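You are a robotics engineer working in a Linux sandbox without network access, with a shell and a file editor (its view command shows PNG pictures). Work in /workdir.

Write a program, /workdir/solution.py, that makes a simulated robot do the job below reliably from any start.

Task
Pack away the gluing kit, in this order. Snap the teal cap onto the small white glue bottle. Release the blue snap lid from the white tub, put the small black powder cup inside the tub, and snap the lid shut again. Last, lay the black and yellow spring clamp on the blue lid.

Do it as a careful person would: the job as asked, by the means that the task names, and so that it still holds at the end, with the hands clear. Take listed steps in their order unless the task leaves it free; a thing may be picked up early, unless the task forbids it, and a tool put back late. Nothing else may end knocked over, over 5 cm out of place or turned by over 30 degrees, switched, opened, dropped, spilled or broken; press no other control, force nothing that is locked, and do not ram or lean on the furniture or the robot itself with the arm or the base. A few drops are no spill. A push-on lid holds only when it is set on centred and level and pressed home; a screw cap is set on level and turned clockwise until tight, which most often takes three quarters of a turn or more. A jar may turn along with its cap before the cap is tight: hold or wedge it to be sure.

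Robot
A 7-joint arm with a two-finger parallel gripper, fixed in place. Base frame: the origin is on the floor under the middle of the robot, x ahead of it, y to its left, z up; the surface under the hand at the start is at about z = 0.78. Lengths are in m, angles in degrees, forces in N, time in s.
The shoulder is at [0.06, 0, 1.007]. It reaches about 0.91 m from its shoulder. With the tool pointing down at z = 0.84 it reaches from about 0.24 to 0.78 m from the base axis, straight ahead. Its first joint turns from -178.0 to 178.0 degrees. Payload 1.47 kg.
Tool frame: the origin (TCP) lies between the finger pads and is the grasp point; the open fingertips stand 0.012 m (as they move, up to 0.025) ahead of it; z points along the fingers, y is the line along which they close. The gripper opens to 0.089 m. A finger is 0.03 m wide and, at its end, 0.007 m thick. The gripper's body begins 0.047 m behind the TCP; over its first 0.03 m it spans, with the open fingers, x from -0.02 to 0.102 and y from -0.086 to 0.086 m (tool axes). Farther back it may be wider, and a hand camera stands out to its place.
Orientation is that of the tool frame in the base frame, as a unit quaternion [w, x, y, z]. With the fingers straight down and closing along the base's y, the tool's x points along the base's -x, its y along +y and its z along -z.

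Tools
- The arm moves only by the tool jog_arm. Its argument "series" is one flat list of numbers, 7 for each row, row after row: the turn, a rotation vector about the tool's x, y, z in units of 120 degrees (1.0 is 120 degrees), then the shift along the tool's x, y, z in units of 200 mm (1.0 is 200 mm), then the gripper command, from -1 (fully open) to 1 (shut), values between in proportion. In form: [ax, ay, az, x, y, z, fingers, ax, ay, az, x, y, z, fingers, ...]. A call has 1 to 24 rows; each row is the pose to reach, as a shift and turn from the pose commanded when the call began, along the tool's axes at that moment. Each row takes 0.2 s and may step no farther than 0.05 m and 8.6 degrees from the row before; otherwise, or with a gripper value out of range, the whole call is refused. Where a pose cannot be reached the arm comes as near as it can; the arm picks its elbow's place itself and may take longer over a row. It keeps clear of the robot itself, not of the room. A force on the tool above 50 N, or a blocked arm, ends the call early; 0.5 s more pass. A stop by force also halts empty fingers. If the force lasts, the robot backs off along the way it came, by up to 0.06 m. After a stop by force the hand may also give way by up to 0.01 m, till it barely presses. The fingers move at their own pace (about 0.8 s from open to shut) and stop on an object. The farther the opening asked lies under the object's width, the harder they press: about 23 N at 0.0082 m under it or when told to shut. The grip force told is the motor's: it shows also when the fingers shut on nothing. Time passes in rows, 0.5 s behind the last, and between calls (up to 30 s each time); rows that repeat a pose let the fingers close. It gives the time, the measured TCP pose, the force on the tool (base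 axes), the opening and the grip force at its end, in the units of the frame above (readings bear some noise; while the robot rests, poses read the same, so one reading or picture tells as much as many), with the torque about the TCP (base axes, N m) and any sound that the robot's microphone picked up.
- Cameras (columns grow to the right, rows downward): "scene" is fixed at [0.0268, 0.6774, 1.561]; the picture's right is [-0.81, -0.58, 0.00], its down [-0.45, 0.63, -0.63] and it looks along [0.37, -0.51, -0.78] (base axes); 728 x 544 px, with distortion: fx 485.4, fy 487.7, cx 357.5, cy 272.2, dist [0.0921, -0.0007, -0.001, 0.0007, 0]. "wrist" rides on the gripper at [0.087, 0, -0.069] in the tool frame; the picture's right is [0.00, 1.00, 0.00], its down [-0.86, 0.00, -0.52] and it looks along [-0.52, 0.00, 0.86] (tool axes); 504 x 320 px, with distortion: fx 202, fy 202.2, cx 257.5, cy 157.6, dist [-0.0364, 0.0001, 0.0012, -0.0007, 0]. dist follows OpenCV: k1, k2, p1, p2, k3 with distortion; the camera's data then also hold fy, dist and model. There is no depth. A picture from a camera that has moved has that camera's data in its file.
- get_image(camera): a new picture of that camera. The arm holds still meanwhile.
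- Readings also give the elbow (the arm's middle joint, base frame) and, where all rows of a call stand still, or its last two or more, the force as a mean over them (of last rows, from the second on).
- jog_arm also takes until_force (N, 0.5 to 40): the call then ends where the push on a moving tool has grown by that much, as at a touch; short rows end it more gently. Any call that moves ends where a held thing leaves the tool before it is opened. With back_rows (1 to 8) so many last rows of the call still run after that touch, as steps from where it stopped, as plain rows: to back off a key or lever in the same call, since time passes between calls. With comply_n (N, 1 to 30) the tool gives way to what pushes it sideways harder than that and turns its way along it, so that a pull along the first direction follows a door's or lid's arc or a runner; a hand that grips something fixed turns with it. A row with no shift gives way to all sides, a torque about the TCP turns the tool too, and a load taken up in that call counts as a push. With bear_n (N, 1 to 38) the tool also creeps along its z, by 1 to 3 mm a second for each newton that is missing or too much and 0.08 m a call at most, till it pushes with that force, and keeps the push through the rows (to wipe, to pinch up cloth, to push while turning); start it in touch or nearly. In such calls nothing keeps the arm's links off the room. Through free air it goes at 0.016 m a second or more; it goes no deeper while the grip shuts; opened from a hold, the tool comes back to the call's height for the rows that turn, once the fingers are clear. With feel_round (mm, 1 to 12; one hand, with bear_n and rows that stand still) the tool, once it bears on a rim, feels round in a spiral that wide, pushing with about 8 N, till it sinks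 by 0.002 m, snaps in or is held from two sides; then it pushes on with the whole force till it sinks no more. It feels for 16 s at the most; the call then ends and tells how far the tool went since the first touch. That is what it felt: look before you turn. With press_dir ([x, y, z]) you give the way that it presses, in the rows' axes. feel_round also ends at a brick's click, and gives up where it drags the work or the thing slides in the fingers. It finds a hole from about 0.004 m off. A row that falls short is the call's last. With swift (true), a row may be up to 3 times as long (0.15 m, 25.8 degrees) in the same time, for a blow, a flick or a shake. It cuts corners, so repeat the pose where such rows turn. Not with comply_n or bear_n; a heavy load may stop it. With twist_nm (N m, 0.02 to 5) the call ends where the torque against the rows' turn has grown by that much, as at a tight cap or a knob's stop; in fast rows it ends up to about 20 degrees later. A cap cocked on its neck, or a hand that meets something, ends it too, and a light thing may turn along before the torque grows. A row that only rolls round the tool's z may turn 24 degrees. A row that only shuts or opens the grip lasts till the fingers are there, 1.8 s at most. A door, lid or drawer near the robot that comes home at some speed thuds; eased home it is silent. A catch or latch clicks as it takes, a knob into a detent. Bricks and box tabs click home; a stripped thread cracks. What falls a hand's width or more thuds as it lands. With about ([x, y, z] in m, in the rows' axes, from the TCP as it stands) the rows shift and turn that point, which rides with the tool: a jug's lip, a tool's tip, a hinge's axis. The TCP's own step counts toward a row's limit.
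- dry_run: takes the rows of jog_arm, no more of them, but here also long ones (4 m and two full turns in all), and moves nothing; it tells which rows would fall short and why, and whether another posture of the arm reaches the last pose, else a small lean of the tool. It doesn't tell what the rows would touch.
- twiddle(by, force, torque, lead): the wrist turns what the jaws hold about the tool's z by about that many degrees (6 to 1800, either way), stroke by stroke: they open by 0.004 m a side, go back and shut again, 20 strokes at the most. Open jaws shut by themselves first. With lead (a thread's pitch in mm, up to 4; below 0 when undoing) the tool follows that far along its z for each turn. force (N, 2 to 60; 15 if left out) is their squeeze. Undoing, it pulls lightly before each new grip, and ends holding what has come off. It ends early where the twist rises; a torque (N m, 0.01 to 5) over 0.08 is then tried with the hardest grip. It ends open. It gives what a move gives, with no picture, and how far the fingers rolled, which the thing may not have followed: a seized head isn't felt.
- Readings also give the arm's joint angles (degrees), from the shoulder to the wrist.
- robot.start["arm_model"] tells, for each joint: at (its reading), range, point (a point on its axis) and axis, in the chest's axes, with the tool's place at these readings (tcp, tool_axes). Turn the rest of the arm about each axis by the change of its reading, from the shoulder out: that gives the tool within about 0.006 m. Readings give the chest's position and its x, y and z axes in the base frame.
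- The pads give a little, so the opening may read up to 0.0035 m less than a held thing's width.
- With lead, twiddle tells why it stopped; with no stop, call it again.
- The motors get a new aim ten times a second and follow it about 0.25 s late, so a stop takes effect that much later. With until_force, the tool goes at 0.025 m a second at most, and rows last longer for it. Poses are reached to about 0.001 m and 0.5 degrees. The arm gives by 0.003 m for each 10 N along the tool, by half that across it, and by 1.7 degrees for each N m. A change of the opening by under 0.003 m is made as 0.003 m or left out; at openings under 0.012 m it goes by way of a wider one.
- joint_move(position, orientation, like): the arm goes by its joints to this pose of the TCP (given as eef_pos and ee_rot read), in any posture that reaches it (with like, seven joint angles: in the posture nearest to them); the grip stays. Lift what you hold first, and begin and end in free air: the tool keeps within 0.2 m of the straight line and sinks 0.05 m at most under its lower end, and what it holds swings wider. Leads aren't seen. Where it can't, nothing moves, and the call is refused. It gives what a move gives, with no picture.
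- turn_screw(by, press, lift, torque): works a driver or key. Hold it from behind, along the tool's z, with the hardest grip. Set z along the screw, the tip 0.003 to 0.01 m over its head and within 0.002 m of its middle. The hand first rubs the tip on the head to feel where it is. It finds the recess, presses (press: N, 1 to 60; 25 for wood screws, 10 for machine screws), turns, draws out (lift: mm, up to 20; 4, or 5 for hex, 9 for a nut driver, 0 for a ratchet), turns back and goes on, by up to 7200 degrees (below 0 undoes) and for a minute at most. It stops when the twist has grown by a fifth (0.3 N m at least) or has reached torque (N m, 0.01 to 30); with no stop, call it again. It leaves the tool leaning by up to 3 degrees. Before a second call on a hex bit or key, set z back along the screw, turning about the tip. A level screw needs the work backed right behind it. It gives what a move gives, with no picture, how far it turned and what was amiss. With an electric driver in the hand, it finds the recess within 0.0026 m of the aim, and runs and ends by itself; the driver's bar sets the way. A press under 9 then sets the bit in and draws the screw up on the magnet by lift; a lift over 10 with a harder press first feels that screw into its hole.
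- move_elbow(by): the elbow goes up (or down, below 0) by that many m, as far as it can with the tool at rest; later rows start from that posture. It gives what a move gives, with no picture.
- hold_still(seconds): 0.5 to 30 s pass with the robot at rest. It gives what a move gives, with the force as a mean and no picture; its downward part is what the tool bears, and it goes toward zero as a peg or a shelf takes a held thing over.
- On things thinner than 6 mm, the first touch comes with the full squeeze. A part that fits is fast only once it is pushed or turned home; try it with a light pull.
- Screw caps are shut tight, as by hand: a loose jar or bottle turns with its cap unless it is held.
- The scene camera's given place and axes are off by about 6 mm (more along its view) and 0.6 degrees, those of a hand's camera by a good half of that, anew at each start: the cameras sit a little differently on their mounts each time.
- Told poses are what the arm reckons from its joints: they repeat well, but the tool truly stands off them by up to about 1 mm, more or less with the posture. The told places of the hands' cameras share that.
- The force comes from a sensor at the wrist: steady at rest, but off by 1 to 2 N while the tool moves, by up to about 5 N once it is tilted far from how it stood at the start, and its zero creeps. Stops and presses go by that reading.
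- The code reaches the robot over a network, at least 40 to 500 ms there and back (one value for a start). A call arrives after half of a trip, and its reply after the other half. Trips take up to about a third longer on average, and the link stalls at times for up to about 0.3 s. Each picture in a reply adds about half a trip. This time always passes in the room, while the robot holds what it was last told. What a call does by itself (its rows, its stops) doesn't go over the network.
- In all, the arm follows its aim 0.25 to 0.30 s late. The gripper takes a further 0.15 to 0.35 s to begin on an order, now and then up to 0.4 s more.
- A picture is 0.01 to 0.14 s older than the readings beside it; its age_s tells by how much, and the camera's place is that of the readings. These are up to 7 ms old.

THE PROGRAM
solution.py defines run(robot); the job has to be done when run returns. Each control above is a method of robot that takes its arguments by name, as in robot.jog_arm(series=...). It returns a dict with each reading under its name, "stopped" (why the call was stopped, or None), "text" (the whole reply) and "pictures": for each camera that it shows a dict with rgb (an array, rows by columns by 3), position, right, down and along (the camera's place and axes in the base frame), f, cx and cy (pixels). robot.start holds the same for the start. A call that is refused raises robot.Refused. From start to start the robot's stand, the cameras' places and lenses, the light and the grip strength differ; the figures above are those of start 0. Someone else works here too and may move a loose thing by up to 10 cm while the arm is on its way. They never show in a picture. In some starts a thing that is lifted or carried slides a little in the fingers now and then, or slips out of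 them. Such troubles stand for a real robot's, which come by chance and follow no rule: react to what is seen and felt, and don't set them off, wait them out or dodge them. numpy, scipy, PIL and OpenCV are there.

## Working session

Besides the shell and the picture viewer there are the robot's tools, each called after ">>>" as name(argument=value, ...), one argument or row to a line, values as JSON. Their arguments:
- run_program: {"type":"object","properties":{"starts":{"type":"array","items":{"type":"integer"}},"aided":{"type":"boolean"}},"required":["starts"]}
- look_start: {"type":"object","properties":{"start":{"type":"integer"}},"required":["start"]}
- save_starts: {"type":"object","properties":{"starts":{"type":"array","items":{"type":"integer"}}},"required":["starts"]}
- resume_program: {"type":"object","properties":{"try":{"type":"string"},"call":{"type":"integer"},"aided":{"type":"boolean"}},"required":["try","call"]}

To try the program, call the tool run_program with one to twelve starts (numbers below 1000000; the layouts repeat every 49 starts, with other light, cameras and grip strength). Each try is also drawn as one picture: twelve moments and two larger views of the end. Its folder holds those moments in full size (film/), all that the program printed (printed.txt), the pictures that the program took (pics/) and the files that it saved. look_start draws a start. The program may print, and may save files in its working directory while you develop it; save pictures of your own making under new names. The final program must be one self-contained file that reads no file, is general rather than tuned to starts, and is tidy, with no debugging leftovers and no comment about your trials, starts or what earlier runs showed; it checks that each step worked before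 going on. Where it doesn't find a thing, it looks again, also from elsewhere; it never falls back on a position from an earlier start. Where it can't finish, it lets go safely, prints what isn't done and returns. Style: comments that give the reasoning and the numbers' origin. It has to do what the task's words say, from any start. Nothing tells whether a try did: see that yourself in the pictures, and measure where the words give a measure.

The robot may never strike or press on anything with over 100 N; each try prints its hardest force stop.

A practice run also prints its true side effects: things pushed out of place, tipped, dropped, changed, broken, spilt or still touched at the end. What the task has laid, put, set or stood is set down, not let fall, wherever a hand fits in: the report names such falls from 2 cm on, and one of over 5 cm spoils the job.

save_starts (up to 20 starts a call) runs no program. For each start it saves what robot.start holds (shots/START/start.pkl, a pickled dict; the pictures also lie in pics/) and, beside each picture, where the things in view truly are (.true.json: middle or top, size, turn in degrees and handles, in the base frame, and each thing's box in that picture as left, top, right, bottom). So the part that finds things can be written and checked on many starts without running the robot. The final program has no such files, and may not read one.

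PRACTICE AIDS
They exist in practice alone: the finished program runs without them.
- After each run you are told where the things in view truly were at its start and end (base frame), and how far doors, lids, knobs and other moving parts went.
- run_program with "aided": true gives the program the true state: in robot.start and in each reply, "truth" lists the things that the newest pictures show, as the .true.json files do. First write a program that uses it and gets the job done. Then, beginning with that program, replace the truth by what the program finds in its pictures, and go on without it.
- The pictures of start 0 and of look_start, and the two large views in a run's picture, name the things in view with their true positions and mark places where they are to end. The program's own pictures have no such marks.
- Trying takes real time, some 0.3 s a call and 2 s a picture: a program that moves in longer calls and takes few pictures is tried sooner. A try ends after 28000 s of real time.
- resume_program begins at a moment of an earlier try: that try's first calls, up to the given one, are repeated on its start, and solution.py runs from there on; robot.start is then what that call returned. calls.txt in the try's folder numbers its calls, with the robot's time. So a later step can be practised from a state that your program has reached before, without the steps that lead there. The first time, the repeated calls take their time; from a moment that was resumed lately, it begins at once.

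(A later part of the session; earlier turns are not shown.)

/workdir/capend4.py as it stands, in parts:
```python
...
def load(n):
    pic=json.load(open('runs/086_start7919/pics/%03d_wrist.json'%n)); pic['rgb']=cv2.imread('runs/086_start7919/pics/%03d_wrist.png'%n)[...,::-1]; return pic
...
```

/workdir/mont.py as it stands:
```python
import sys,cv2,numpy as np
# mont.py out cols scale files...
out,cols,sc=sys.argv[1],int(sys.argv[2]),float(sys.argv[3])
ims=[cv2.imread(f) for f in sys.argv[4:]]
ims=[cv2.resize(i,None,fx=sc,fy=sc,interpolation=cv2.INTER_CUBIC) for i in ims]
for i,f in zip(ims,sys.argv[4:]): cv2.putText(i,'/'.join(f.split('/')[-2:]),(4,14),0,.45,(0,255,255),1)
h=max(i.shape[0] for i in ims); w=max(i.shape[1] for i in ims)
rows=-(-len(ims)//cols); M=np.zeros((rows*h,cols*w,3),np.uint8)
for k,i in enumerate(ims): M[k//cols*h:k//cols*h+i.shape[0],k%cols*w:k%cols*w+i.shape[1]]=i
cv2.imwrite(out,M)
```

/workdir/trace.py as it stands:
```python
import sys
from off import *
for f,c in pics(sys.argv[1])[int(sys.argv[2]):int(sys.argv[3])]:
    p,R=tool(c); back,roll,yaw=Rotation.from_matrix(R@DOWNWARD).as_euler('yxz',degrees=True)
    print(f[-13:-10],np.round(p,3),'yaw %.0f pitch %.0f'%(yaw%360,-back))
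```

```bash
cd /workdir && for s in 149 196418 151; do echo == $s; python trace.py runs/103_start$s 0 200; done
```

```text
== 149
008 [0.229 0.404 1.08 ] yaw 248 pitch -31
010 [0.351 0.405 1.081] yaw 234 pitch -31
013 [0.389 0.29  1.08 ] yaw 221 pitch -31
015 [0.499 0.238 1.081] yaw 209 pitch -31
018 [0.482 0.117 1.08 ] yaw 195 pitch -31
020 [0.559 0.021 1.08 ] yaw 182 pitch -31
023 [ 0.492 -0.081  1.08 ] yaw 170 pitch -31
028 [0.386 0.135 0.941] yaw 209 pitch 0
030 [0.347 0.205 0.94 ] yaw 209 pitch -0
035 [0.405 0.19  0.91 ] yaw 203 pitch 0
044 [0.377 0.236 0.911] yaw 89 pitch -0
048 [0.356 0.169 0.961] yaw 168 pitch 0
052 [0.361 0.158 0.911] yaw 249 pitch -0
056 [0.429 0.14  0.961] yaw 329 pitch -0
060 [0.6   0.097 0.941] yaw 186 pitch -0
062 [0.608 0.018 0.941] yaw 186 pitch 0
065 [0.533 0.033 0.941] yaw 179 pitch 0
067 [ 0.531 -0.047  0.941] yaw 179 pitch 0
072 [ 0.572 -0.009  0.856] yaw 180 pitch -0
079 [ 0.573 -0.009  0.915] yaw 180 pitch -0
084 [0.644 0.062 0.914] yaw 180 pitch -0
096 [0.607 0.018 0.941] yaw 186 pitch 0
098 [0.599 0.098 0.94 ] yaw 186 pitch -0
102 [0.643 0.062 0.916] yaw 180 pitch 0
115 [0.388 0.135 0.941] yaw 209 pitch 0
118 [0.349 0.205 0.941] yaw 209 pitch -0
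123 [0.417 0.101 0.824] yaw 279 pitch -78
141 [0.387 0.135 0.941] yaw 209 pitch 1
143 [0.35  0.204 0.942] yaw 209 pitch 0
147 [0.441 0.207 0.896] yaw 202 pitch -0
156 [0.425 0.2   0.858] yaw 202 pitch 0
158 [0.426 0.199 0.891] yaw 202 pitch 0
174 [0.348 0.206 0.941] yaw 209 pitch 0
176 [0.388 0.135 0.941] yaw 209 pitch 0
178 [0.497 0.24  0.941] yaw 213 pitch 0
181 [0.453 0.306 0.941] yaw 214 pitch 0
185 [0.508 0.296 0.87 ] yaw 203 pitch 0
193 [0.509 0.296 0.909] yaw 203 pitch -0
197 [0.403 0.19  0.906] yaw 203 pitch -0
207 [0.348 0.205 0.941] yaw 209 pitch 0
209 [0.388 0.136 0.941] yaw 209 pitch 0
211 [0.361 0.252 0.941] yaw 226 pitch 0
214 [0.305 0.307 0.941] yaw 226 pitch 0
218 [0.36  0.346 0.836] yaw 270 pitch 0
225 [0.361 0.33  0.796] yaw 270 pitch 0
227 [0.362 0.329 0.891] yaw 270 pitch -0
232 [0.385 0.148 0.941] yaw 211 pitch 0
234 [0.344 0.216 0.941] yaw 211 pitch 0
236 [0.289 0.139 0.94 ] yaw 220 pitch 0
239 [0.238 0.201 0.941] yaw 220 pitch 0
241 [0.239 0.202 0.942] yaw 220 pitch 0
243 [0.288 0.14  0.941] yaw 220 pitch -0
247 [0.294 0.197 0.83 ] yaw 180 pitch 0
253 [0.238 0.201 0.941] yaw 220 pitch 0
255 [0.288 0.14  0.941] yaw 220 pitch 0
259 [0.266 0.225 0.835] yaw 315 pitch 0
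263 [0.238 0.201 0.941] yaw 220 pitch 0
265 [0.289 0.14  0.941] yaw 220 pitch -0
269 [0.266 0.225 0.835] yaw 315 pitch 0
276 [0.278 0.212 0.795] yaw 315 pitch 0
278 [0.278 0.213 0.89 ] yaw 315 pitch 0
300 [0.301 0.306 0.942] yaw 226 pitch 0
302 [0.359 0.251 0.942] yaw 226 pitch 0
306 [0.342 0.318 0.83 ] yaw 270 pitch 0
312 [0.345 0.262 0.941] yaw 228 pitch 0
314 [0.285 0.315 0.941] yaw 229 pitch 0
319 [0.328 0.355 0.836] yaw 293 pitch 0
325 [0.334 0.339 0.796] yaw 293 pitch 0
334 [0.229 0.405 1.08 ] yaw 248 pitch -31
336 [0.35  0.406 1.08 ] yaw 234 pitch -31
338 [0.389 0.29  1.08 ] yaw 222 pitch -31
340 [0.499 0.238 1.08 ] yaw 209 pitch -31
342 [0.482 0.117 1.081] yaw 195 pitch -31
344 [0.559 0.02  1.081] yaw 182 pitch -31
346 [ 0.491 -0.08   1.08 ] yaw 170 pitch -31
350 [0.347 0.258 0.941] yaw 228 pitch 0
352 [0.287 0.311 0.941] yaw 228 pitch 0
354 [0.287 0.311 0.941] yaw 228 pitch 0
356 [0.347 0.257 0.941] yaw 228 pitch -0
360 [0.346 0.314 0.83 ] yaw 304 pitch 0
366 [0.287 0.311 0.94 ] yaw 228 pitch 0
369 [0.347 0.258 0.941] yaw 228 pitch 0
373 [0.322 0.347 0.835] yaw 303 pitch -0
379 [0.332 0.334 0.795] yaw 304 pitch 0
381 [0.332 0.334 0.89 ] yaw 304 pitch 0
384 [0.365 0.259 0.915] yaw 209 pitch -0
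387 [0.441 0.12  0.916] yaw 209 pitch 0
391 [0.398 0.219 0.878] yaw 281 pitch 7
408 [0.349 0.2   0.941] yaw 209 pitch 0
410 [0.387 0.131 0.941] yaw 208 pitch 0
414 [0.405 0.184 0.894] yaw 281 pitch 0
426 [0.257 0.391 0.941] yaw 248 pitch 0
429 [0.184 0.42  0.941] yaw 248 pitch -0
433 [0.249 0.429 0.855] yaw 315 pitch 0
439 [0.25  0.428 0.906] yaw 315 pitch 0
443 [0.387 0.174 0.899] yaw 213 pitch 0
453 [0.388 0.13  0.941] yaw 208 pitch 1
455 [0.35  0.201 0.941] yaw 208 pitch -0
== 196418
005 [0.212 0.411 1.08 ] yaw 250 pitch -31
007 [0.334 0.418 1.08 ] yaw 237 pitch -31
010 [0.378 0.303 1.08 ] yaw 224 pitch -31
012 [0.49  0.255 1.08 ] yaw 210 pitch -31
014 [0.479 0.134 1.08 ] yaw 198 pitch -31
017 [0.558 0.041 1.081] yaw 184 pitch -31
019 [ 0.495 -0.063  1.079] yaw 172 pitch -31
025 [0.389 0.139 0.941] yaw 209 pitch 0
027 [0.35  0.208 0.941] yaw 209 pitch -0
033 [0.404 0.191 0.91 ] yaw 202 pitch 0
042 [0.374 0.237 0.911] yaw 89 pitch 0
046 [0.354 0.17  0.961] yaw 169 pitch 0
050 [0.36  0.159 0.911] yaw 249 pitch -0
053 [0.428 0.142 0.961] yaw 329 pitch -0
058 [0.6   0.1   0.941] yaw 186 pitch 0
060 [0.609 0.019 0.941] yaw 186 pitch 0
063 [0.533 0.035 0.941] yaw 179 pitch -0
065 [ 0.533 -0.046  0.941] yaw 179 pitch 0
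071 [ 0.574 -0.006  0.856] yaw 180 pitch 0
078 [ 0.573 -0.007  0.916] yaw 180 pitch 0
083 [0.643 0.064 0.913] yaw 180 pitch 0
093 [0.609 0.02  0.941] yaw 186 pitch 0
096 [0.6   0.1   0.941] yaw 187 pitch 0
100 [0.645 0.064 0.916] yaw 180 pitch 0
113 [0.388 0.137 0.941] yaw 209 pitch -0
115 [0.35  0.207 0.941] yaw 209 pitch 0
122 [0.419 0.104 0.824] yaw 279 pitch -78
140 [0.388 0.137 0.941] yaw 209 pitch 0
142 [0.35  0.207 0.941] yaw 209 pitch 0
146 [0.441 0.208 0.897] yaw 202 pitch -0
154 [0.425 0.201 0.857] yaw 203 pitch -0
156 [0.425 0.201 0.891] yaw 203 pitch -0
171 [0.349 0.207 0.94 ] yaw 209 pitch -0
173 [0.388 0.138 0.942] yaw 209 pitch 0
175 [0.498 0.243 0.941] yaw 213 pitch 0
177 [0.453 0.308 0.942] yaw 213 pitch 0
184 [0.509 0.298 0.872] yaw 203 pitch -0
191 [0.509 0.298 0.91 ] yaw 203 pitch 0
196 [0.403 0.192 0.907] yaw 203 pitch 0
206 [0.35  0.207 0.941] yaw 209 pitch 0
208 [0.387 0.137 0.941] yaw 209 pitch 0
210 [0.382 0.26  0.941] yaw 224 pitch 0
212 [0.326 0.316 0.941] yaw 224 pitch 0
217 [0.347 0.329 0.836] yaw 337 pitch 0
223 [0.362 0.323 0.796] yaw 337 pitch 0
225 [0.362 0.323 0.891] yaw 337 pitch 0
230 [0.431 0.204 0.879] yaw 203 pitch 7
246 [0.384 0.136 0.941] yaw 209 pitch 0
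248 [0.345 0.205 0.942] yaw 209 pitch 0
252 [0.4   0.19  0.894] yaw 203 pitch 0
266 [0.257 0.393 0.941] yaw 249 pitch 0
268 [0.183 0.421 0.942] yaw 249 pitch -0
273 [0.249 0.43  0.856] yaw 314 pitch -0
281 [0.257 0.394 0.941] yaw 249 pitch -0
283 [0.182 0.423 0.941] yaw 248 pitch 0
288 [0.254 0.429 0.856] yaw 315 pitch 0
294 [0.253 0.43  0.906] yaw 315 pitch 0
297 [0.362 0.259 0.916] yaw 209 pitch 0
299 [0.439 0.12  0.917] yaw 209 pitch 0
304 [0.392 0.172 0.907] yaw 247 pitch 1
313 [0.385 0.135 0.942] yaw 209 pitch 0
315 [0.345 0.206 0.942] yaw 209 pitch -0
== 151
005 [0.195 0.418 1.08 ] yaw 252 pitch -31
007 [0.317 0.428 1.08 ] yaw 239 pitch -31
010 [0.364 0.317 1.08 ] yaw 226 pitch -31
012 [0.479 0.272 1.081] yaw 213 pitch -31
014 [0.471 0.151 1.08 ] yaw 200 pitch -31
017 [0.555 0.061 1.08 ] yaw 187 pitch -31
019 [ 0.496 -0.045  1.08 ] yaw 174 pitch -31
026 [0.426 0.17  0.94 ] yaw 211 pitch 0
028 [0.385 0.239 0.941] yaw 211 pitch 0
033 [0.439 0.223 0.909] yaw 203 pitch 0
043 [0.409 0.268 0.911] yaw 91 pitch 0
047 [0.39  0.202 0.961] yaw 171 pitch -0
051 [0.396 0.191 0.91 ] yaw 251 pitch 0
055 [0.464 0.175 0.96 ] yaw 331 pitch 0
059 [0.632 0.132 0.941] yaw 189 pitch -0
061 [0.645 0.053 0.94 ] yaw 189 pitch -0
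064 [0.564 0.068 0.94 ] yaw 183 pitch 0
066 [ 0.569 -0.013  0.941] yaw 183 pitch 0
072 [0.607 0.029 0.856] yaw 180 pitch -0
079 [0.607 0.03  0.915] yaw 180 pitch 0
084 [0.678 0.099 0.913] yaw 180 pitch 0
095 [0.644 0.054 0.94 ] yaw 189 pitch 0
097 [0.631 0.132 0.94 ] yaw 189 pitch 0
102 [0.677 0.099 0.916] yaw 180 pitch 0
117 [0.424 0.172 0.941] yaw 211 pitch 0
120 [0.382 0.241 0.941] yaw 211 pitch 0
126 [0.454 0.139 0.824] yaw 281 pitch -78
145 [0.423 0.171 0.941] yaw 211 pitch 0
147 [0.382 0.24  0.941] yaw 211 pitch 0
151 [0.473 0.243 0.896] yaw 202 pitch 0
159 [0.458 0.237 0.857] yaw 203 pitch 0
161 [0.458 0.237 0.89 ] yaw 203 pitch 0
176 [0.422 0.172 0.941] yaw 211 pitch 0
178 [0.381 0.241 0.941] yaw 211 pitch 0
180 [0.486 0.343 0.941] yaw 214 pitch -0
182 [0.533 0.278 0.941] yaw 215 pitch 0
189 [0.543 0.333 0.87 ] yaw 225 pitch 0
196 [0.543 0.332 0.909] yaw 225 pitch 0
202 [0.437 0.227 0.907] yaw 202 pitch 0
214 [0.423 0.173 0.94 ] yaw 211 pitch 0
216 [0.382 0.242 0.94 ] yaw 211 pitch 0
218 [0.508 0.247 0.94 ] yaw 204 pitch 0
220 [0.541 0.175 0.94 ] yaw 204 pitch -0
226 [0.599 0.243 0.835] yaw 203 pitch 0
233 [0.582 0.237 0.796] yaw 203 pitch 0
235 [0.583 0.236 0.89 ] yaw 203 pitch 1
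239 [0.468 0.241 0.878] yaw 202 pitch 8
254 [0.418 0.171 0.941] yaw 211 pitch 0
256 [0.377 0.24  0.941] yaw 211 pitch 0
260 [0.431 0.225 0.893] yaw 202 pitch 0
272 [0.289 0.427 0.941] yaw 246 pitch 0
275 [0.216 0.459 0.941] yaw 246 pitch 0
279 [0.282 0.466 0.856] yaw 315 pitch 0
282 [0.288 0.426 0.94 ] yaw 246 pitch 0
284 [0.216 0.459 0.94 ] yaw 246 pitch 0
286 [0.205 0.521 0.94 ] yaw 250 pitch 0
288 [0.28  0.494 0.941] yaw 250 pitch 0
293 [0.275 0.554 0.855] yaw 207 pitch -0
300 [0.276 0.554 0.905] yaw 207 pitch 0
305 [0.45  0.233 0.899] yaw 203 pitch 0
308 [0.473 0.157 0.916] yaw 211 pitch -0
310 [0.389 0.294 0.915] yaw 211 pitch 0
314 [0.45  0.234 0.899] yaw 203 pitch 0
324 [0.418 0.172 0.94 ] yaw 211 pitch 0
326 [0.377 0.24  0.941] yaw 211 pitch 0
```

View /workdir/runs/103_start514229/film.png

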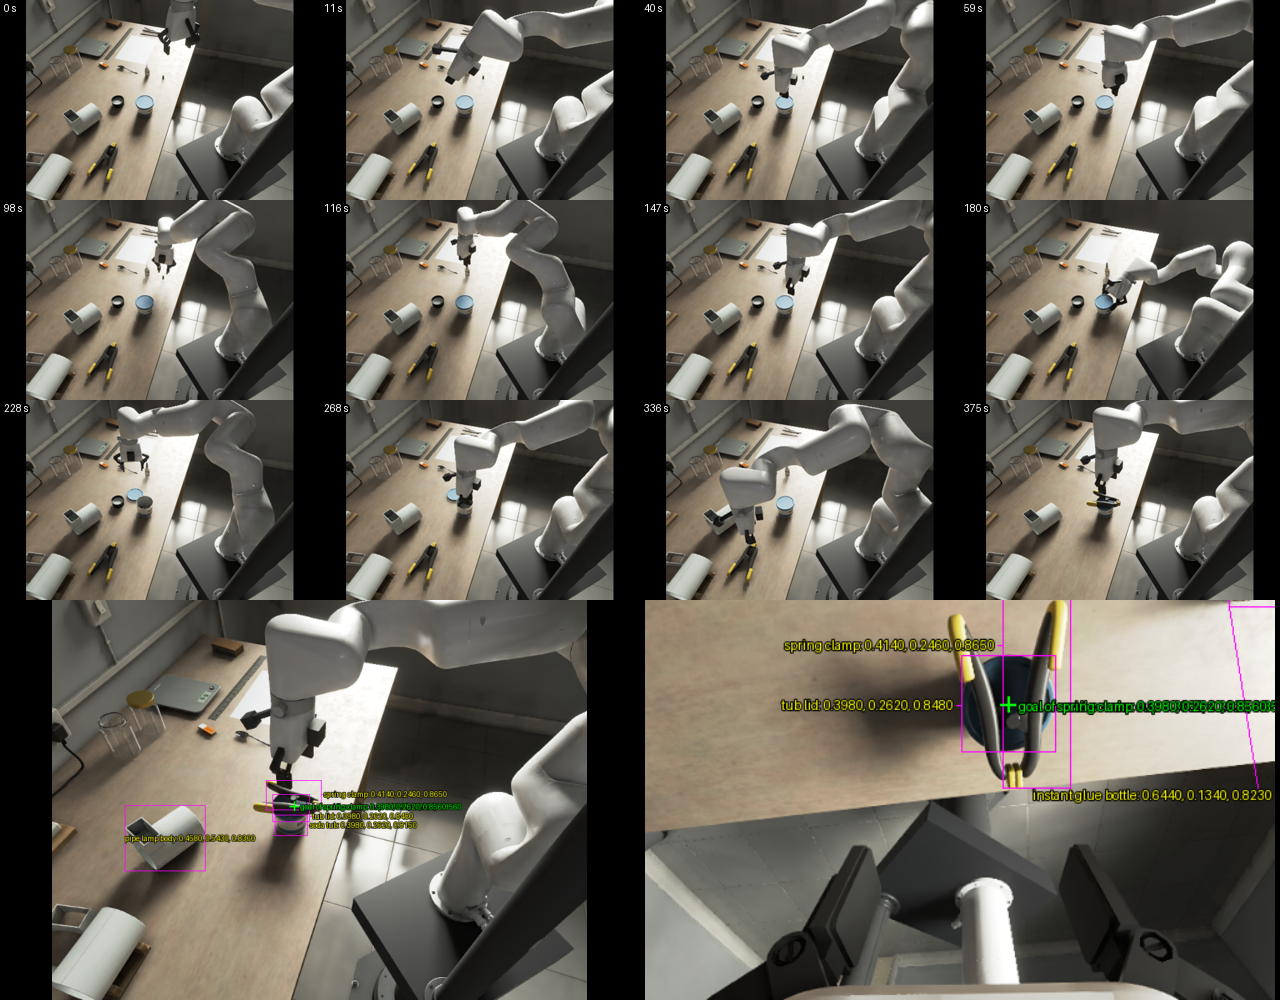

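```bash
cd /workdir && ls runs/103_start514229/film; python - <<'E'
import cv2,glob,json,numpy as np
def crop(f,p,h=50,out=300):
    c=json.load(open(f[:-3]+'json'))
    l=np.array([c['right'],c['down'],c['along']])@(np.array(p)-c['position'])
    if l[2]<=0: return None
    u,v=int(c['cx']+c['f']*l[0]/l[2]),int(c['cy']+c['f']*l[1]/l[2])
    if not(10<u<494 and 10<v<310): return None
    im=cv2.copyMakeBorder(cv2.imread(f),h,h,h,h,cv2.BORDER_CONSTANT)[v:v+2*h,u:u+2*h]
    t=cv2.resize(im,(out,out),interpolation=cv2.INTER_CUBIC); cv2.putText(t,f.split('_start')[1][:-10].replace('/pics/',' '),(4,18),0,0.6,(0,255,255),2); return t
tiles=[]
fs=sorted(glob.glob('runs/103_start514229/pics/*_wrist.png'))
ts=[t for f in fs if int(f[-13:-10])>100 and (t:=crop(f,(0.644,0.134,0.85))) is not None]
tiles+= (ts[-4:]+[np.zeros((300,300,3),np.uint8)]*4)[:4]
for n in ('180','182','214','216'):
    p=(0.543,0.332,0.805) if int(n)<200 else (0.437,0.227,0.81)
    tiles.append(crop('runs/103_start151/pics/%s_wrist.png'%n,p))
cv2.imwrite('/tmp/chk.png',np.vstack([np.hstack(tiles[i:i+4]) for i in range(0,len(tiles),4)]))
E
```

```text
00_0s.png
01_11s.png
02_40s.png
03_59s.png
04_98s.png
05_116s.png
06_147s.png
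07_180s.png
08_228s.png
09_268s.png
10_336s.png
11_375s.png
```

View /tmp/chk.png

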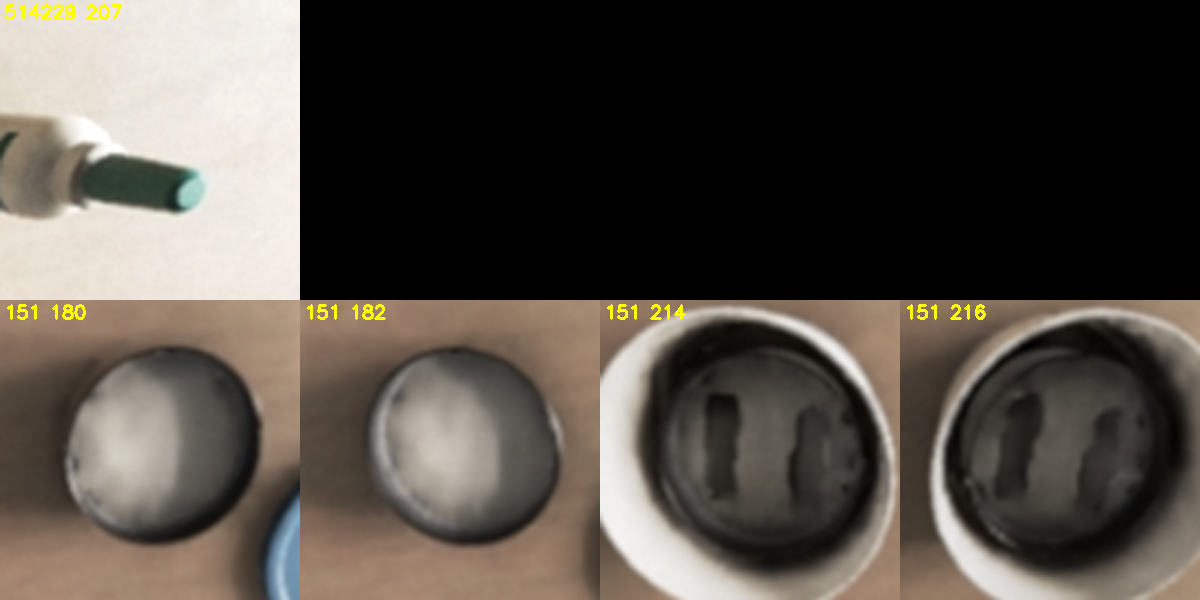

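```bash
cd /workdir && for r in 098 099; do python cupshots.py $r; cp /tmp/cups.png /tmp/cups_$r.png; done; python - <<'E'
import cv2,numpy as np
a=[cv2.resize(cv2.imread('/tmp/cups_%s.png'%r),None,fx=.6,fy=.6,interpolation=cv2.INTER_AREA) for r in('098','099')]
cv2.imwrite('/tmp/cups2.png',(255*(np.hstack(a)/255)**0.6).astype(np.uint8))
E
sed -n '183,216p' runs/103_start151/calls.txt; grep -n -i "cup" src/b_see.py; python mont.py /tmp/m.png 2 1.3 runs/103_start151/pics/{189,196,202}_wrist.png runs/103_start150/pics/19*_wrist.png
```

```text
183 325.8 s get_image
184 328.1 s jog_arm
185 328.4 s get_image
186 330.0 s jog_arm
187 330.3 s get_image
188 331.7 s dry_run
189 333.5 s jog_arm
190 338.7 s jog_arm
191 340.0 s jog_arm
192 340.3 s get_image
193 341.7 s jog_arm
194 345.0 s jog_arm
195 347.0 s jog_arm
196 348.5 s jog_arm
197 349.9 s jog_arm
198 350.2 s get_image
199 352.9 s jog_arm
200 353.2 s get_image
201 353.7 s dry_run
202 355.8 s jog_arm
203 357.3 s jog_arm
204 357.6 s get_image
205 359.1 s jog_arm
206 360.9 s jog_arm
207 362.4 s jog_arm
208 363.9 s jog_arm
209 365.4 s jog_arm
210 366.9 s jog_arm
211 368.5 s jog_arm
212 370.0 s jog_arm
213 371.4 s jog_arm
214 373.3 s jog_arm
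215 374.5 s jog_arm
216 376.0 s jog_arm
68:CUP = Thing("powder cup", turned([(29.8, 0), (32, 32)]), darker, least=(0.45, 0.55))
```

View /tmp/cups2.png

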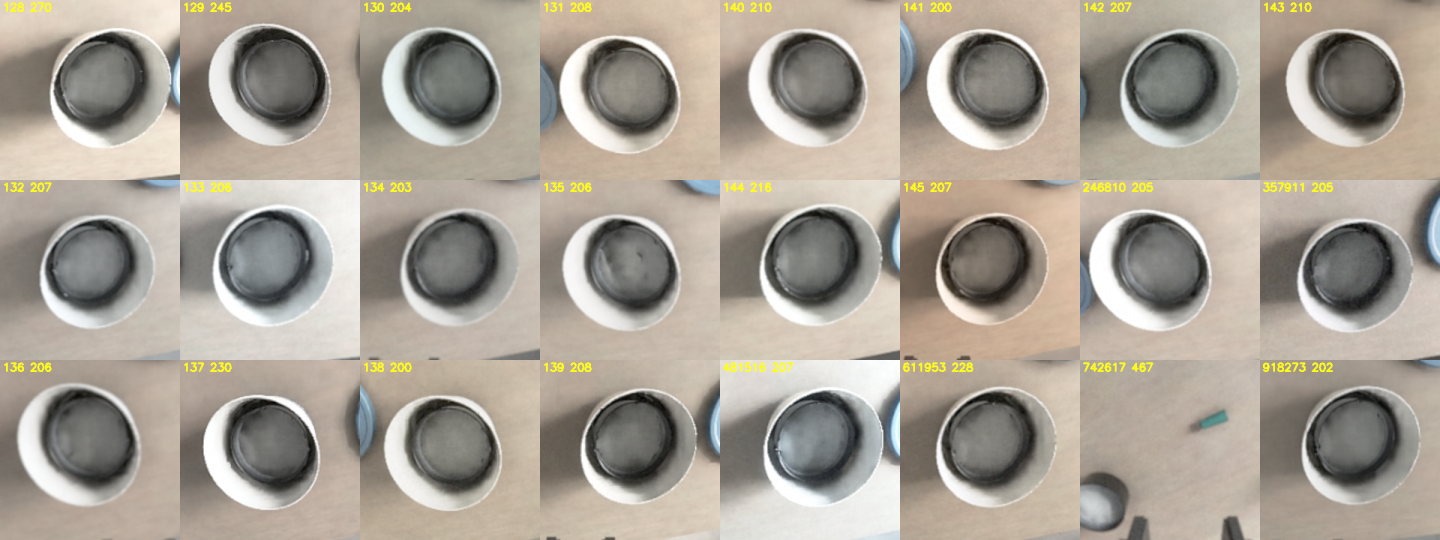

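View /tmp/m.png

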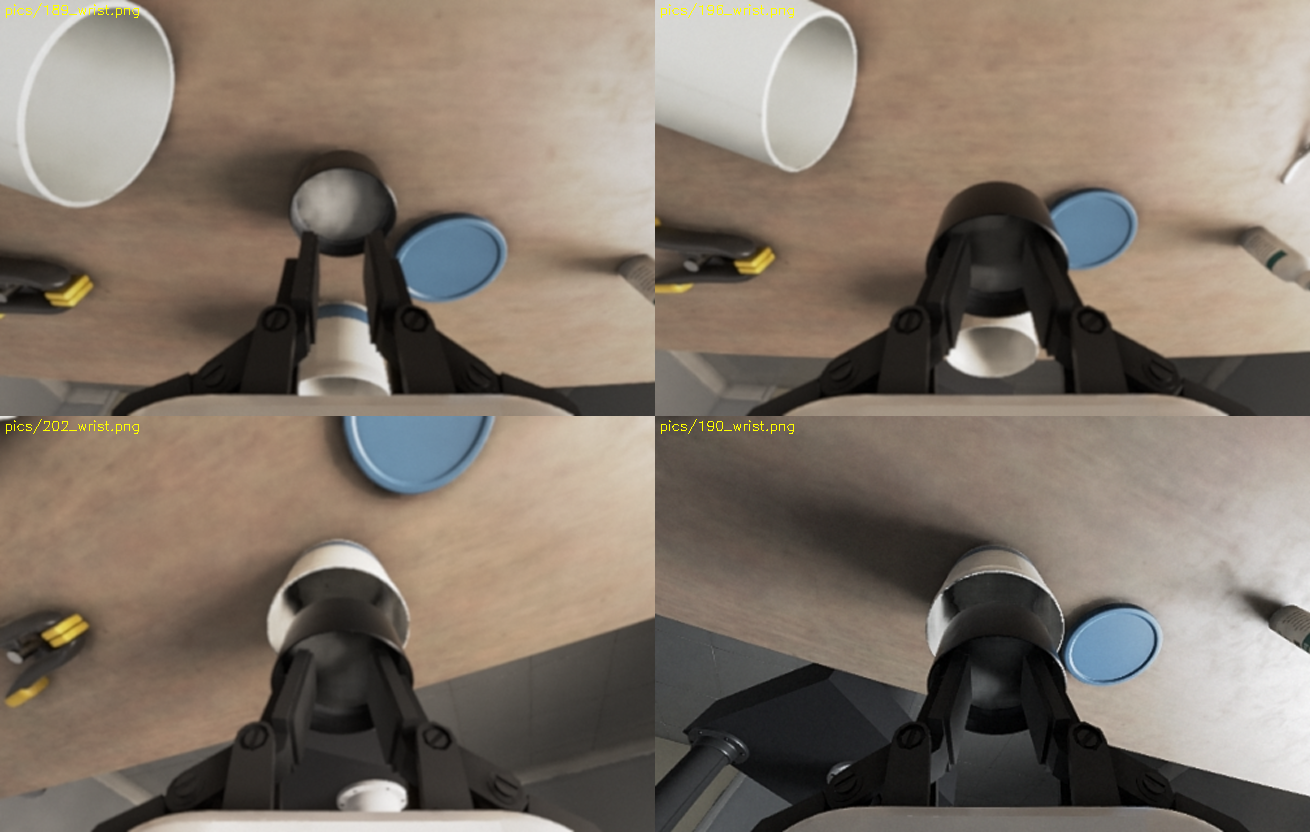

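```bash
cd /workdir && cat build.sh; cat src/z_dev.py; python - <<'E'
import cv2,numpy as np,glob
fs=['runs/103_start151/pics/196_wrist.png','runs/103_start151/pics/202_wrist.png','runs/103_start150/pics/190_wrist.png']
import json
for s in ('317811',):
    for f in sorted(glob.glob('runs/103_start%s/pics/*_wrist.png'%s)):
        n=int(f[-13:-10])
        if 180<=n<=195: fs.append(f)
t=[]
for f in fs:
    im=cv2.imread(f)[130:260,195:325].astype(float); im=np.clip(im/110,0,1)**0.7*255
    im=cv2.resize(im.astype(np.uint8),(390,390),interpolation=cv2.INTER_CUBIC); cv2.putText(im,f.split('_start')[1][:-10],(4,18),0,0.6,(0,0,255),2); t.append(im)
while len(t)%3: t.append(t[0]*0)
cv2.imwrite('/tmp/m.png',np.vstack([np.hstack(t[i:i+3]) for i in range(0,len(t),3)]))
E
```

```text
#!/bin/bash
cd /workdir; cat src/a_arm.py src/b_see.py src/c_job.py "$@" > solution.py; python -c "import ast;ast.parse(open('solution.py').read())"; wc -l solution.py


# ===== development wrapper (not part of the final program) =====
import json, time as _time, sys as _sys
_log = open('log.txt', 'w', buffering=1)
_print = print; _calls = open('calls.log', 'w', buffering=1)
_NAMES = {CAP: ('glue cap', .014), BOTTLE: ('instant glue bottle', .043), CUP: ('small powder cup', .016), TUB: ('soda tub', .035), LID: ('tub lid', .005), CLAMP: ('spring clamp', .012)}
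_T, _V, _S = {}, [], dict(t=0, n=0, job=None)
def print(*a):
    _print(*a, file=_log); _print(*a)
def _note(*a): _print('%6.1f #%d' % (_S['t'], _S['n']), *a, file=_log)
def _true(thing):
    n, h = _NAMES[thing]
    if n not in _T: return None
    t = _T[n]; p = np.array(t['centre']) - UP * h
    if thing is CLAMP: p = p - heading(t['yaw'] + 90) * .022
    return p
def _err(thing, pose):
    p = _true(thing)
    if p is None or pose is None: return ''
    return 'err %s tilt %s' % (np.round((pose[:3] - p) * 1e3, 1), _T[_NAMES[thing][0]]['tilt'])
class _Robot:
    def __init__(s, r): s.r = r; s.start = r.start; s.Refused = r.Refused; s.see(r.start)
    def see(s, r):
        _S['t'] = r.get('time_s', _S['t'])
        for t in r.get('truth') or []:
            if 'yaw' in t and 'size' in t: _T[t['name']] = {k: t[k] for k in ('centre', 'yaw', 'tilt')}
    def __getattr__(s, name):
        def call(**k):
            _S['n'] += 1
            r = getattr(s.r, name)(**k); s.see(r)
            _print('#%d %.1f' % (_S['n'], _S['t']), name, len(k.get('series', [])) // 7, {a: b for a, b in k.items() if a in ('until_force', 'bear_n')}, r.get('eef_pos'), 'F', r.get('wrist_force'), 'w', r.get('grip_width'), (r.get('stopped') or '')[:60], file=_calls)
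            h = [x for x in r['text'].split('\n') if x.startswith('heard') or 'left the tool' in x]
            if h: _note('SOUND', h, r.get('stopped'))
            if name == 'dry_run' and 'fall short' in r['text']: _note('dry', r['text'][:200].replace('\n', ' '))
            if name == 'get_image':
                p = r['pictures'][k['camera']]; a = _S['job'].arm; nm = 'v%03d' % len(_V)
                cv2.imwrite(nm + '.png', p['rgb'][..., ::-1])
                _V.append(dict(name=nm, tag=k['camera'], cam={k: np.array(v).tolist() for k, v in p.items() if k != 'rgb'}, p=a.p.tolist(), R=a.axes.tolist(), width=a.width, yaw=a.yaw, pitch=a.pitch, T=dict(_T), mount=_S['job'].mount.tolist(), held=_S['job'].held and _S['job'].held.name))
                json.dump(_V, open('views.json', 'w'))
            return r
        return call
_search = search
def search(views, thing, near, radius, but=()):
    t = _time.process_time(); s, p = _search(views, thing, near, radius, but)
    _note('  search', thing.name, 'v%d' % (len(_V) - 1), 'score %.2f' % s, None if p is None else np.round(p, 3), _err(thing, p), '%.1fs' % (_time.process_time() - t))
    return s, p
def _wrap(cls, name, after):
    f = getattr(cls, name)
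    def g(self, *a, **k):
        try: r = f(self, *a, **k)
        except Exception as e:
            _note('  !', name, repr(e)[:150], _hand(_S['job']) if _S['job'] else ''); raise
        m = after(self, a, r)
        if m is not None: _note(name, m)
        return r
    setattr(cls, name, g)
def _hand(j): a = j.arm; return 'p %s yaw %.0f(%.0f) pitch %.1f w %.4f f %.0f' % (np.round(a.p - UP * j.table, 4), a.yaw, a.yaw - azimuth(a.p), a.pitch, a.width, a.squeeze)
_wrap(Job, 'approach', lambda j, a, r: '%s %s | %s' % (a[0].name, _err(a[0], j.poses[a[0]]), _hand(j)))
_wrap(Job, 'touch', lambda j, a, r: '%s off %.1f mm' % (a[2], (j.arm.p[2] - a[0]) * 1e3))
_wrap(Job, 'check_grip', lambda j, a, r: '%s seat %s pitch %.1f %s' % (j.held.name, np.round(j.seat[:3] * 1e3, 1), j.level_pitch(), _err(j.held, reframed(j.seat, j.arm.axes, j.arm.p))))
_wrap(Job, 'find_kit', lambda j, a, r: 'table %.4f mount %s %s marks %d' % (j.table, np.round(j.mount[:3] * 1e3, 1), np.round(np.degrees(j.mount[3:]), 2), len(j.marks)))
_wrap(Job, 'parking_stance', lambda j, a, r: str(r))
_wrap(Job, 'cup_in_tub', lambda j, a, r: str(r))
_wrap(Job, 'leave', lambda j, a, r: ' '.join('%s %s t%s' % (n[-3:], t['centre'], t['tilt']) for n, t in _T.items() if n in [x[0] for x in _NAMES.values()]))
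def _peek(s, a, r):
    if not _T or len(a[0]) < 19: return None
    s.robot.get_image(camera='wrist'); return '%s F %s lid %s' % (_hand(_S['job']), s.force, _T['tub lid'])
_wrap(Arm, 'bear_down', _peek)
_wrap(Arm, 'feel', lambda s, a, r: '%s at %.4f' % (r, s.p[2] - _S['job'].table - SHUT_TIP) if _sys._getframe(2).f_code.co_name == 'right_lid' else None)
_wrap(Arm, 'grip', lambda s, a, r: '%s -> w %.4f f %.1f' % (a[0], s.width, s.squeeze))
_refine = refine
def refine(views, thing, pose, slack, *a, **k):
    p = _refine(views, thing, pose, slack, *a, **k)
    if thing is LID and tuple(slack) == (0.004, 0.004, 0, 0, 0, 0):
        j = _S['job']; t = _true(LID)
        _note('  depth %.1f' % (apart(p, j.arm.p) * 1e3), '' if t is None else 'true %.1f rel %.1f' % (apart(t, j.arm.p) * 1e3, (j.arm.yaw - _T['tub lid']['yaw'] + 11.25) % 22.5 - 11.25))
    return p
_like = View.likeness
def _likeness(self, thing, pose, shifts):
    r = _like(self, thing, pose, shifts)
    if _sys._getframe(1).f_code.co_name == 'confirms': f = r[0] / (r[2] + .15); _note('  confirm', thing.name, 'edged %.2f seen %.2f rel %.2f' % (r[0, 0] / max(r[2, 0], 1e-6), r[2, 0], f[0] / max(f.max(), 1e-6)), _err(thing, pose))
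    return r
View.likeness = _likeness
_init = Job.__init__
def _new(self, robot): _S['job'] = self; _init(self, robot)
Job.__init__ = _new
_run = run
def run(robot):
    _run(_Robot(robot)); _note('END cpu %.0f' % _time.process_time(), 'pictures', len(_V))
```

View /tmp/m.png

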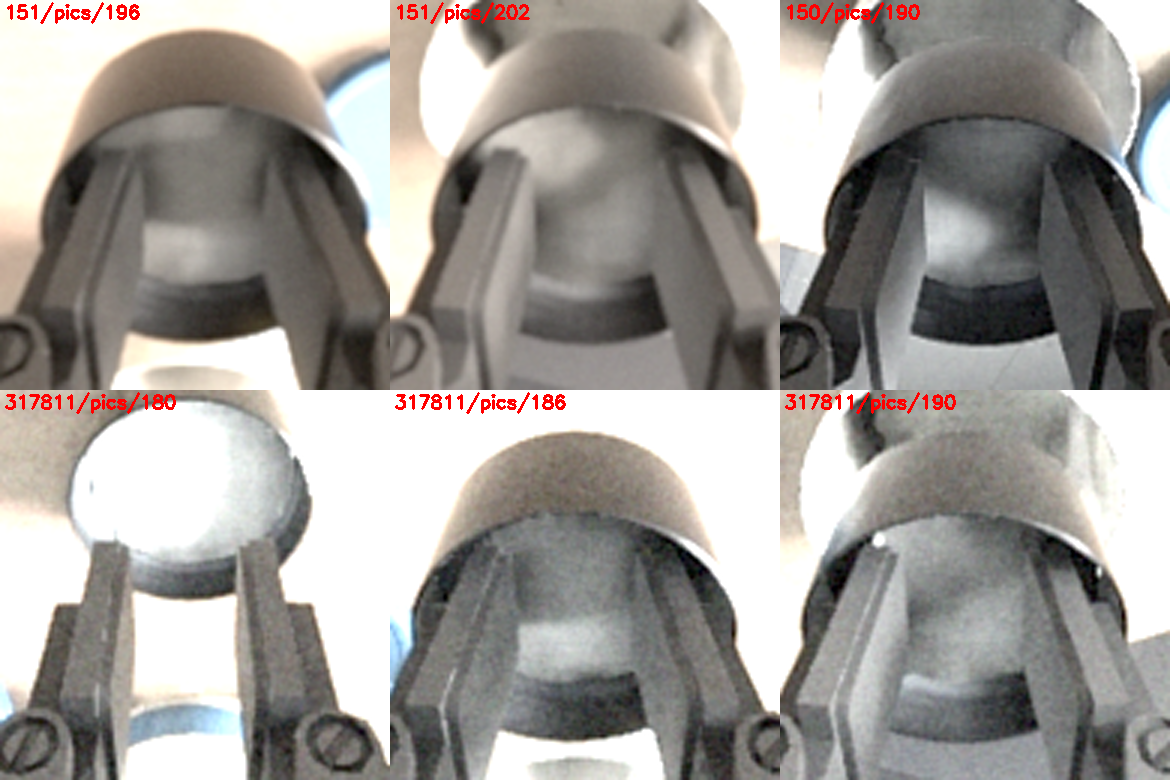

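```bash
cd /workdir && ./build.sh src/z_dev.py
```

```text
1404 solution.py
```

>>> run_program(
  starts=[151,317811,150],
  aided=true,
)

```text
start 151: the program ran to its end; ended at 556 s after 332 calls; force stops 0; side effects: none; picture: runs/104_start151/film.png
truly, at the start (base frame, m): instant glue bottle middle [0.679, 0.099, 0.823], turned -45.0 degrees; soda tub middle [0.438, 0.226, 0.815], turned -45.0 degrees; small powder cup middle [0.544, 0.333, 0.796], turned -45.0 degrees; spring clamp middle [0.285, 0.495, 0.792], turned -45.0 degrees; tub lid middle [0.438, 0.226, 0.848], turned -45.0 degrees; marked pipe middle [0.276, 0.672, 0.848], turned -45.0 degrees; pipe cradle middle [0.276, 0.672, 0.798], turned -45.0 degrees; pipe lamp body middle [0.494, 0.508, 0.836], turned -69.0 degrees
truly, at the end (base frame, m): instant glue bottle middle [0.68, 0.1, 0.823], turned -45.0 degrees; soda tub middle [0.434, 0.223, 0.815], turned -44.0 degrees; spring clamp middle [0.454, 0.214, 0.865], turned -113.0 degrees; tub lid middle [0.434, 0.223, 0.848], turned -89.0 degrees; pipe lamp body middle [0.494, 0.508, 0.836], turned -69.0 degrees; glue cap middle [0.68, 0.1, 0.86], turned -44.0 degrees
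truly, parts that move: test lamp switch turns from -12 (shut) to 12 (open) degrees: -12 at the start, -12 to -12 on the way, -12 at the end
Setback: the top of the blue lid is not at the height it should be
Setback: the spring clamp is out of reach
The gluing kit is packed away.

start 317811: the program ran to its end; ended at 361 s after 256 calls; force stops 0; side effects: none; picture: runs/104_start317811/film.png
truly, at the start (base frame, m): instant glue bottle middle [0.679, 0.099, 0.823], turned -45.0 degrees; soda tub middle [0.438, 0.226, 0.815], turned -45.0 degrees; small powder cup middle [0.544, 0.333, 0.796], turned -45.0 degrees; spring clamp middle [0.285, 0.495, 0.792], turned -45.0 degrees; tub lid middle [0.438, 0.226, 0.848], turned -45.0 degrees; pipe lamp body middle [0.494, 0.508, 0.836], turned -69.0 degrees; marked pipe middle [0.276, 0.672, 0.848], turned -45.0 degrees; pipe cradle middle [0.276, 0.672, 0.798], turned -45.0 degrees
truly, at the end (base frame, m): instant glue bottle middle [0.679, 0.099, 0.823], turned -45.0 degrees; soda tub middle [0.435, 0.227, 0.815], turned -44.0 degrees; spring clamp middle [0.444, 0.207, 0.865], turned -157.0 degrees; tub lid middle [0.435, 0.227, 0.848], turned -44.0 degrees; glue cap middle [0.679, 0.099, 0.86], turned -45.0 degrees; pipe lamp body middle [0.494, 0.508, 0.836], turned -69.0 degrees; teaspoon middle [0.774, 0.188, 0.787], turned 37.0 degrees
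truly, parts that move: test lamp switch turns from -12 (shut) to 12 (open) degrees: -12 at the start, -12 to -12 on the way, -12 at the end
The gluing kit is packed away.

start 150: the program ran to its end; ended at 400 s after 261 calls; force stops 0; side effects: none; picture: runs/104_start150/film.png
truly, at the start (base frame, m): instant glue bottle middle [0.643, 0.135, 0.823], turned -45.0 degrees; soda tub middle [0.403, 0.262, 0.815], turned -45.0 degrees; small powder cup middle [0.509, 0.368, 0.796], turned -45.0 degrees; spring clamp middle [0.25, 0.531, 0.792], turned -45.0 degrees; tub lid middle [0.403, 0.262, 0.848], turned -45.0 degrees; glue cap middle [0.573, 0.064, 0.794], turned -45.0 degrees
truly, at the end (base frame, m): instant glue bottle middle [0.644, 0.136, 0.823], turned -45.0 degrees; soda tub middle [0.399, 0.266, 0.815], turned -44.0 degrees; spring clamp middle [0.416, 0.25, 0.865], turned -134.0 degrees; tub lid middle [0.399, 0.266, 0.848], turned -21.0 degrees; pipe lamp body middle [0.458, 0.543, 0.836], turned -69.0 degrees; glue cap middle [0.644, 0.136, 0.86], turned -23.0 degrees
truly, parts that move: test lamp switch turns from -12 (shut) to 12 (open) degrees: -12 at the start, -12 to -12 on the way, -12 at the end
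The gluing kit is packed away.
```

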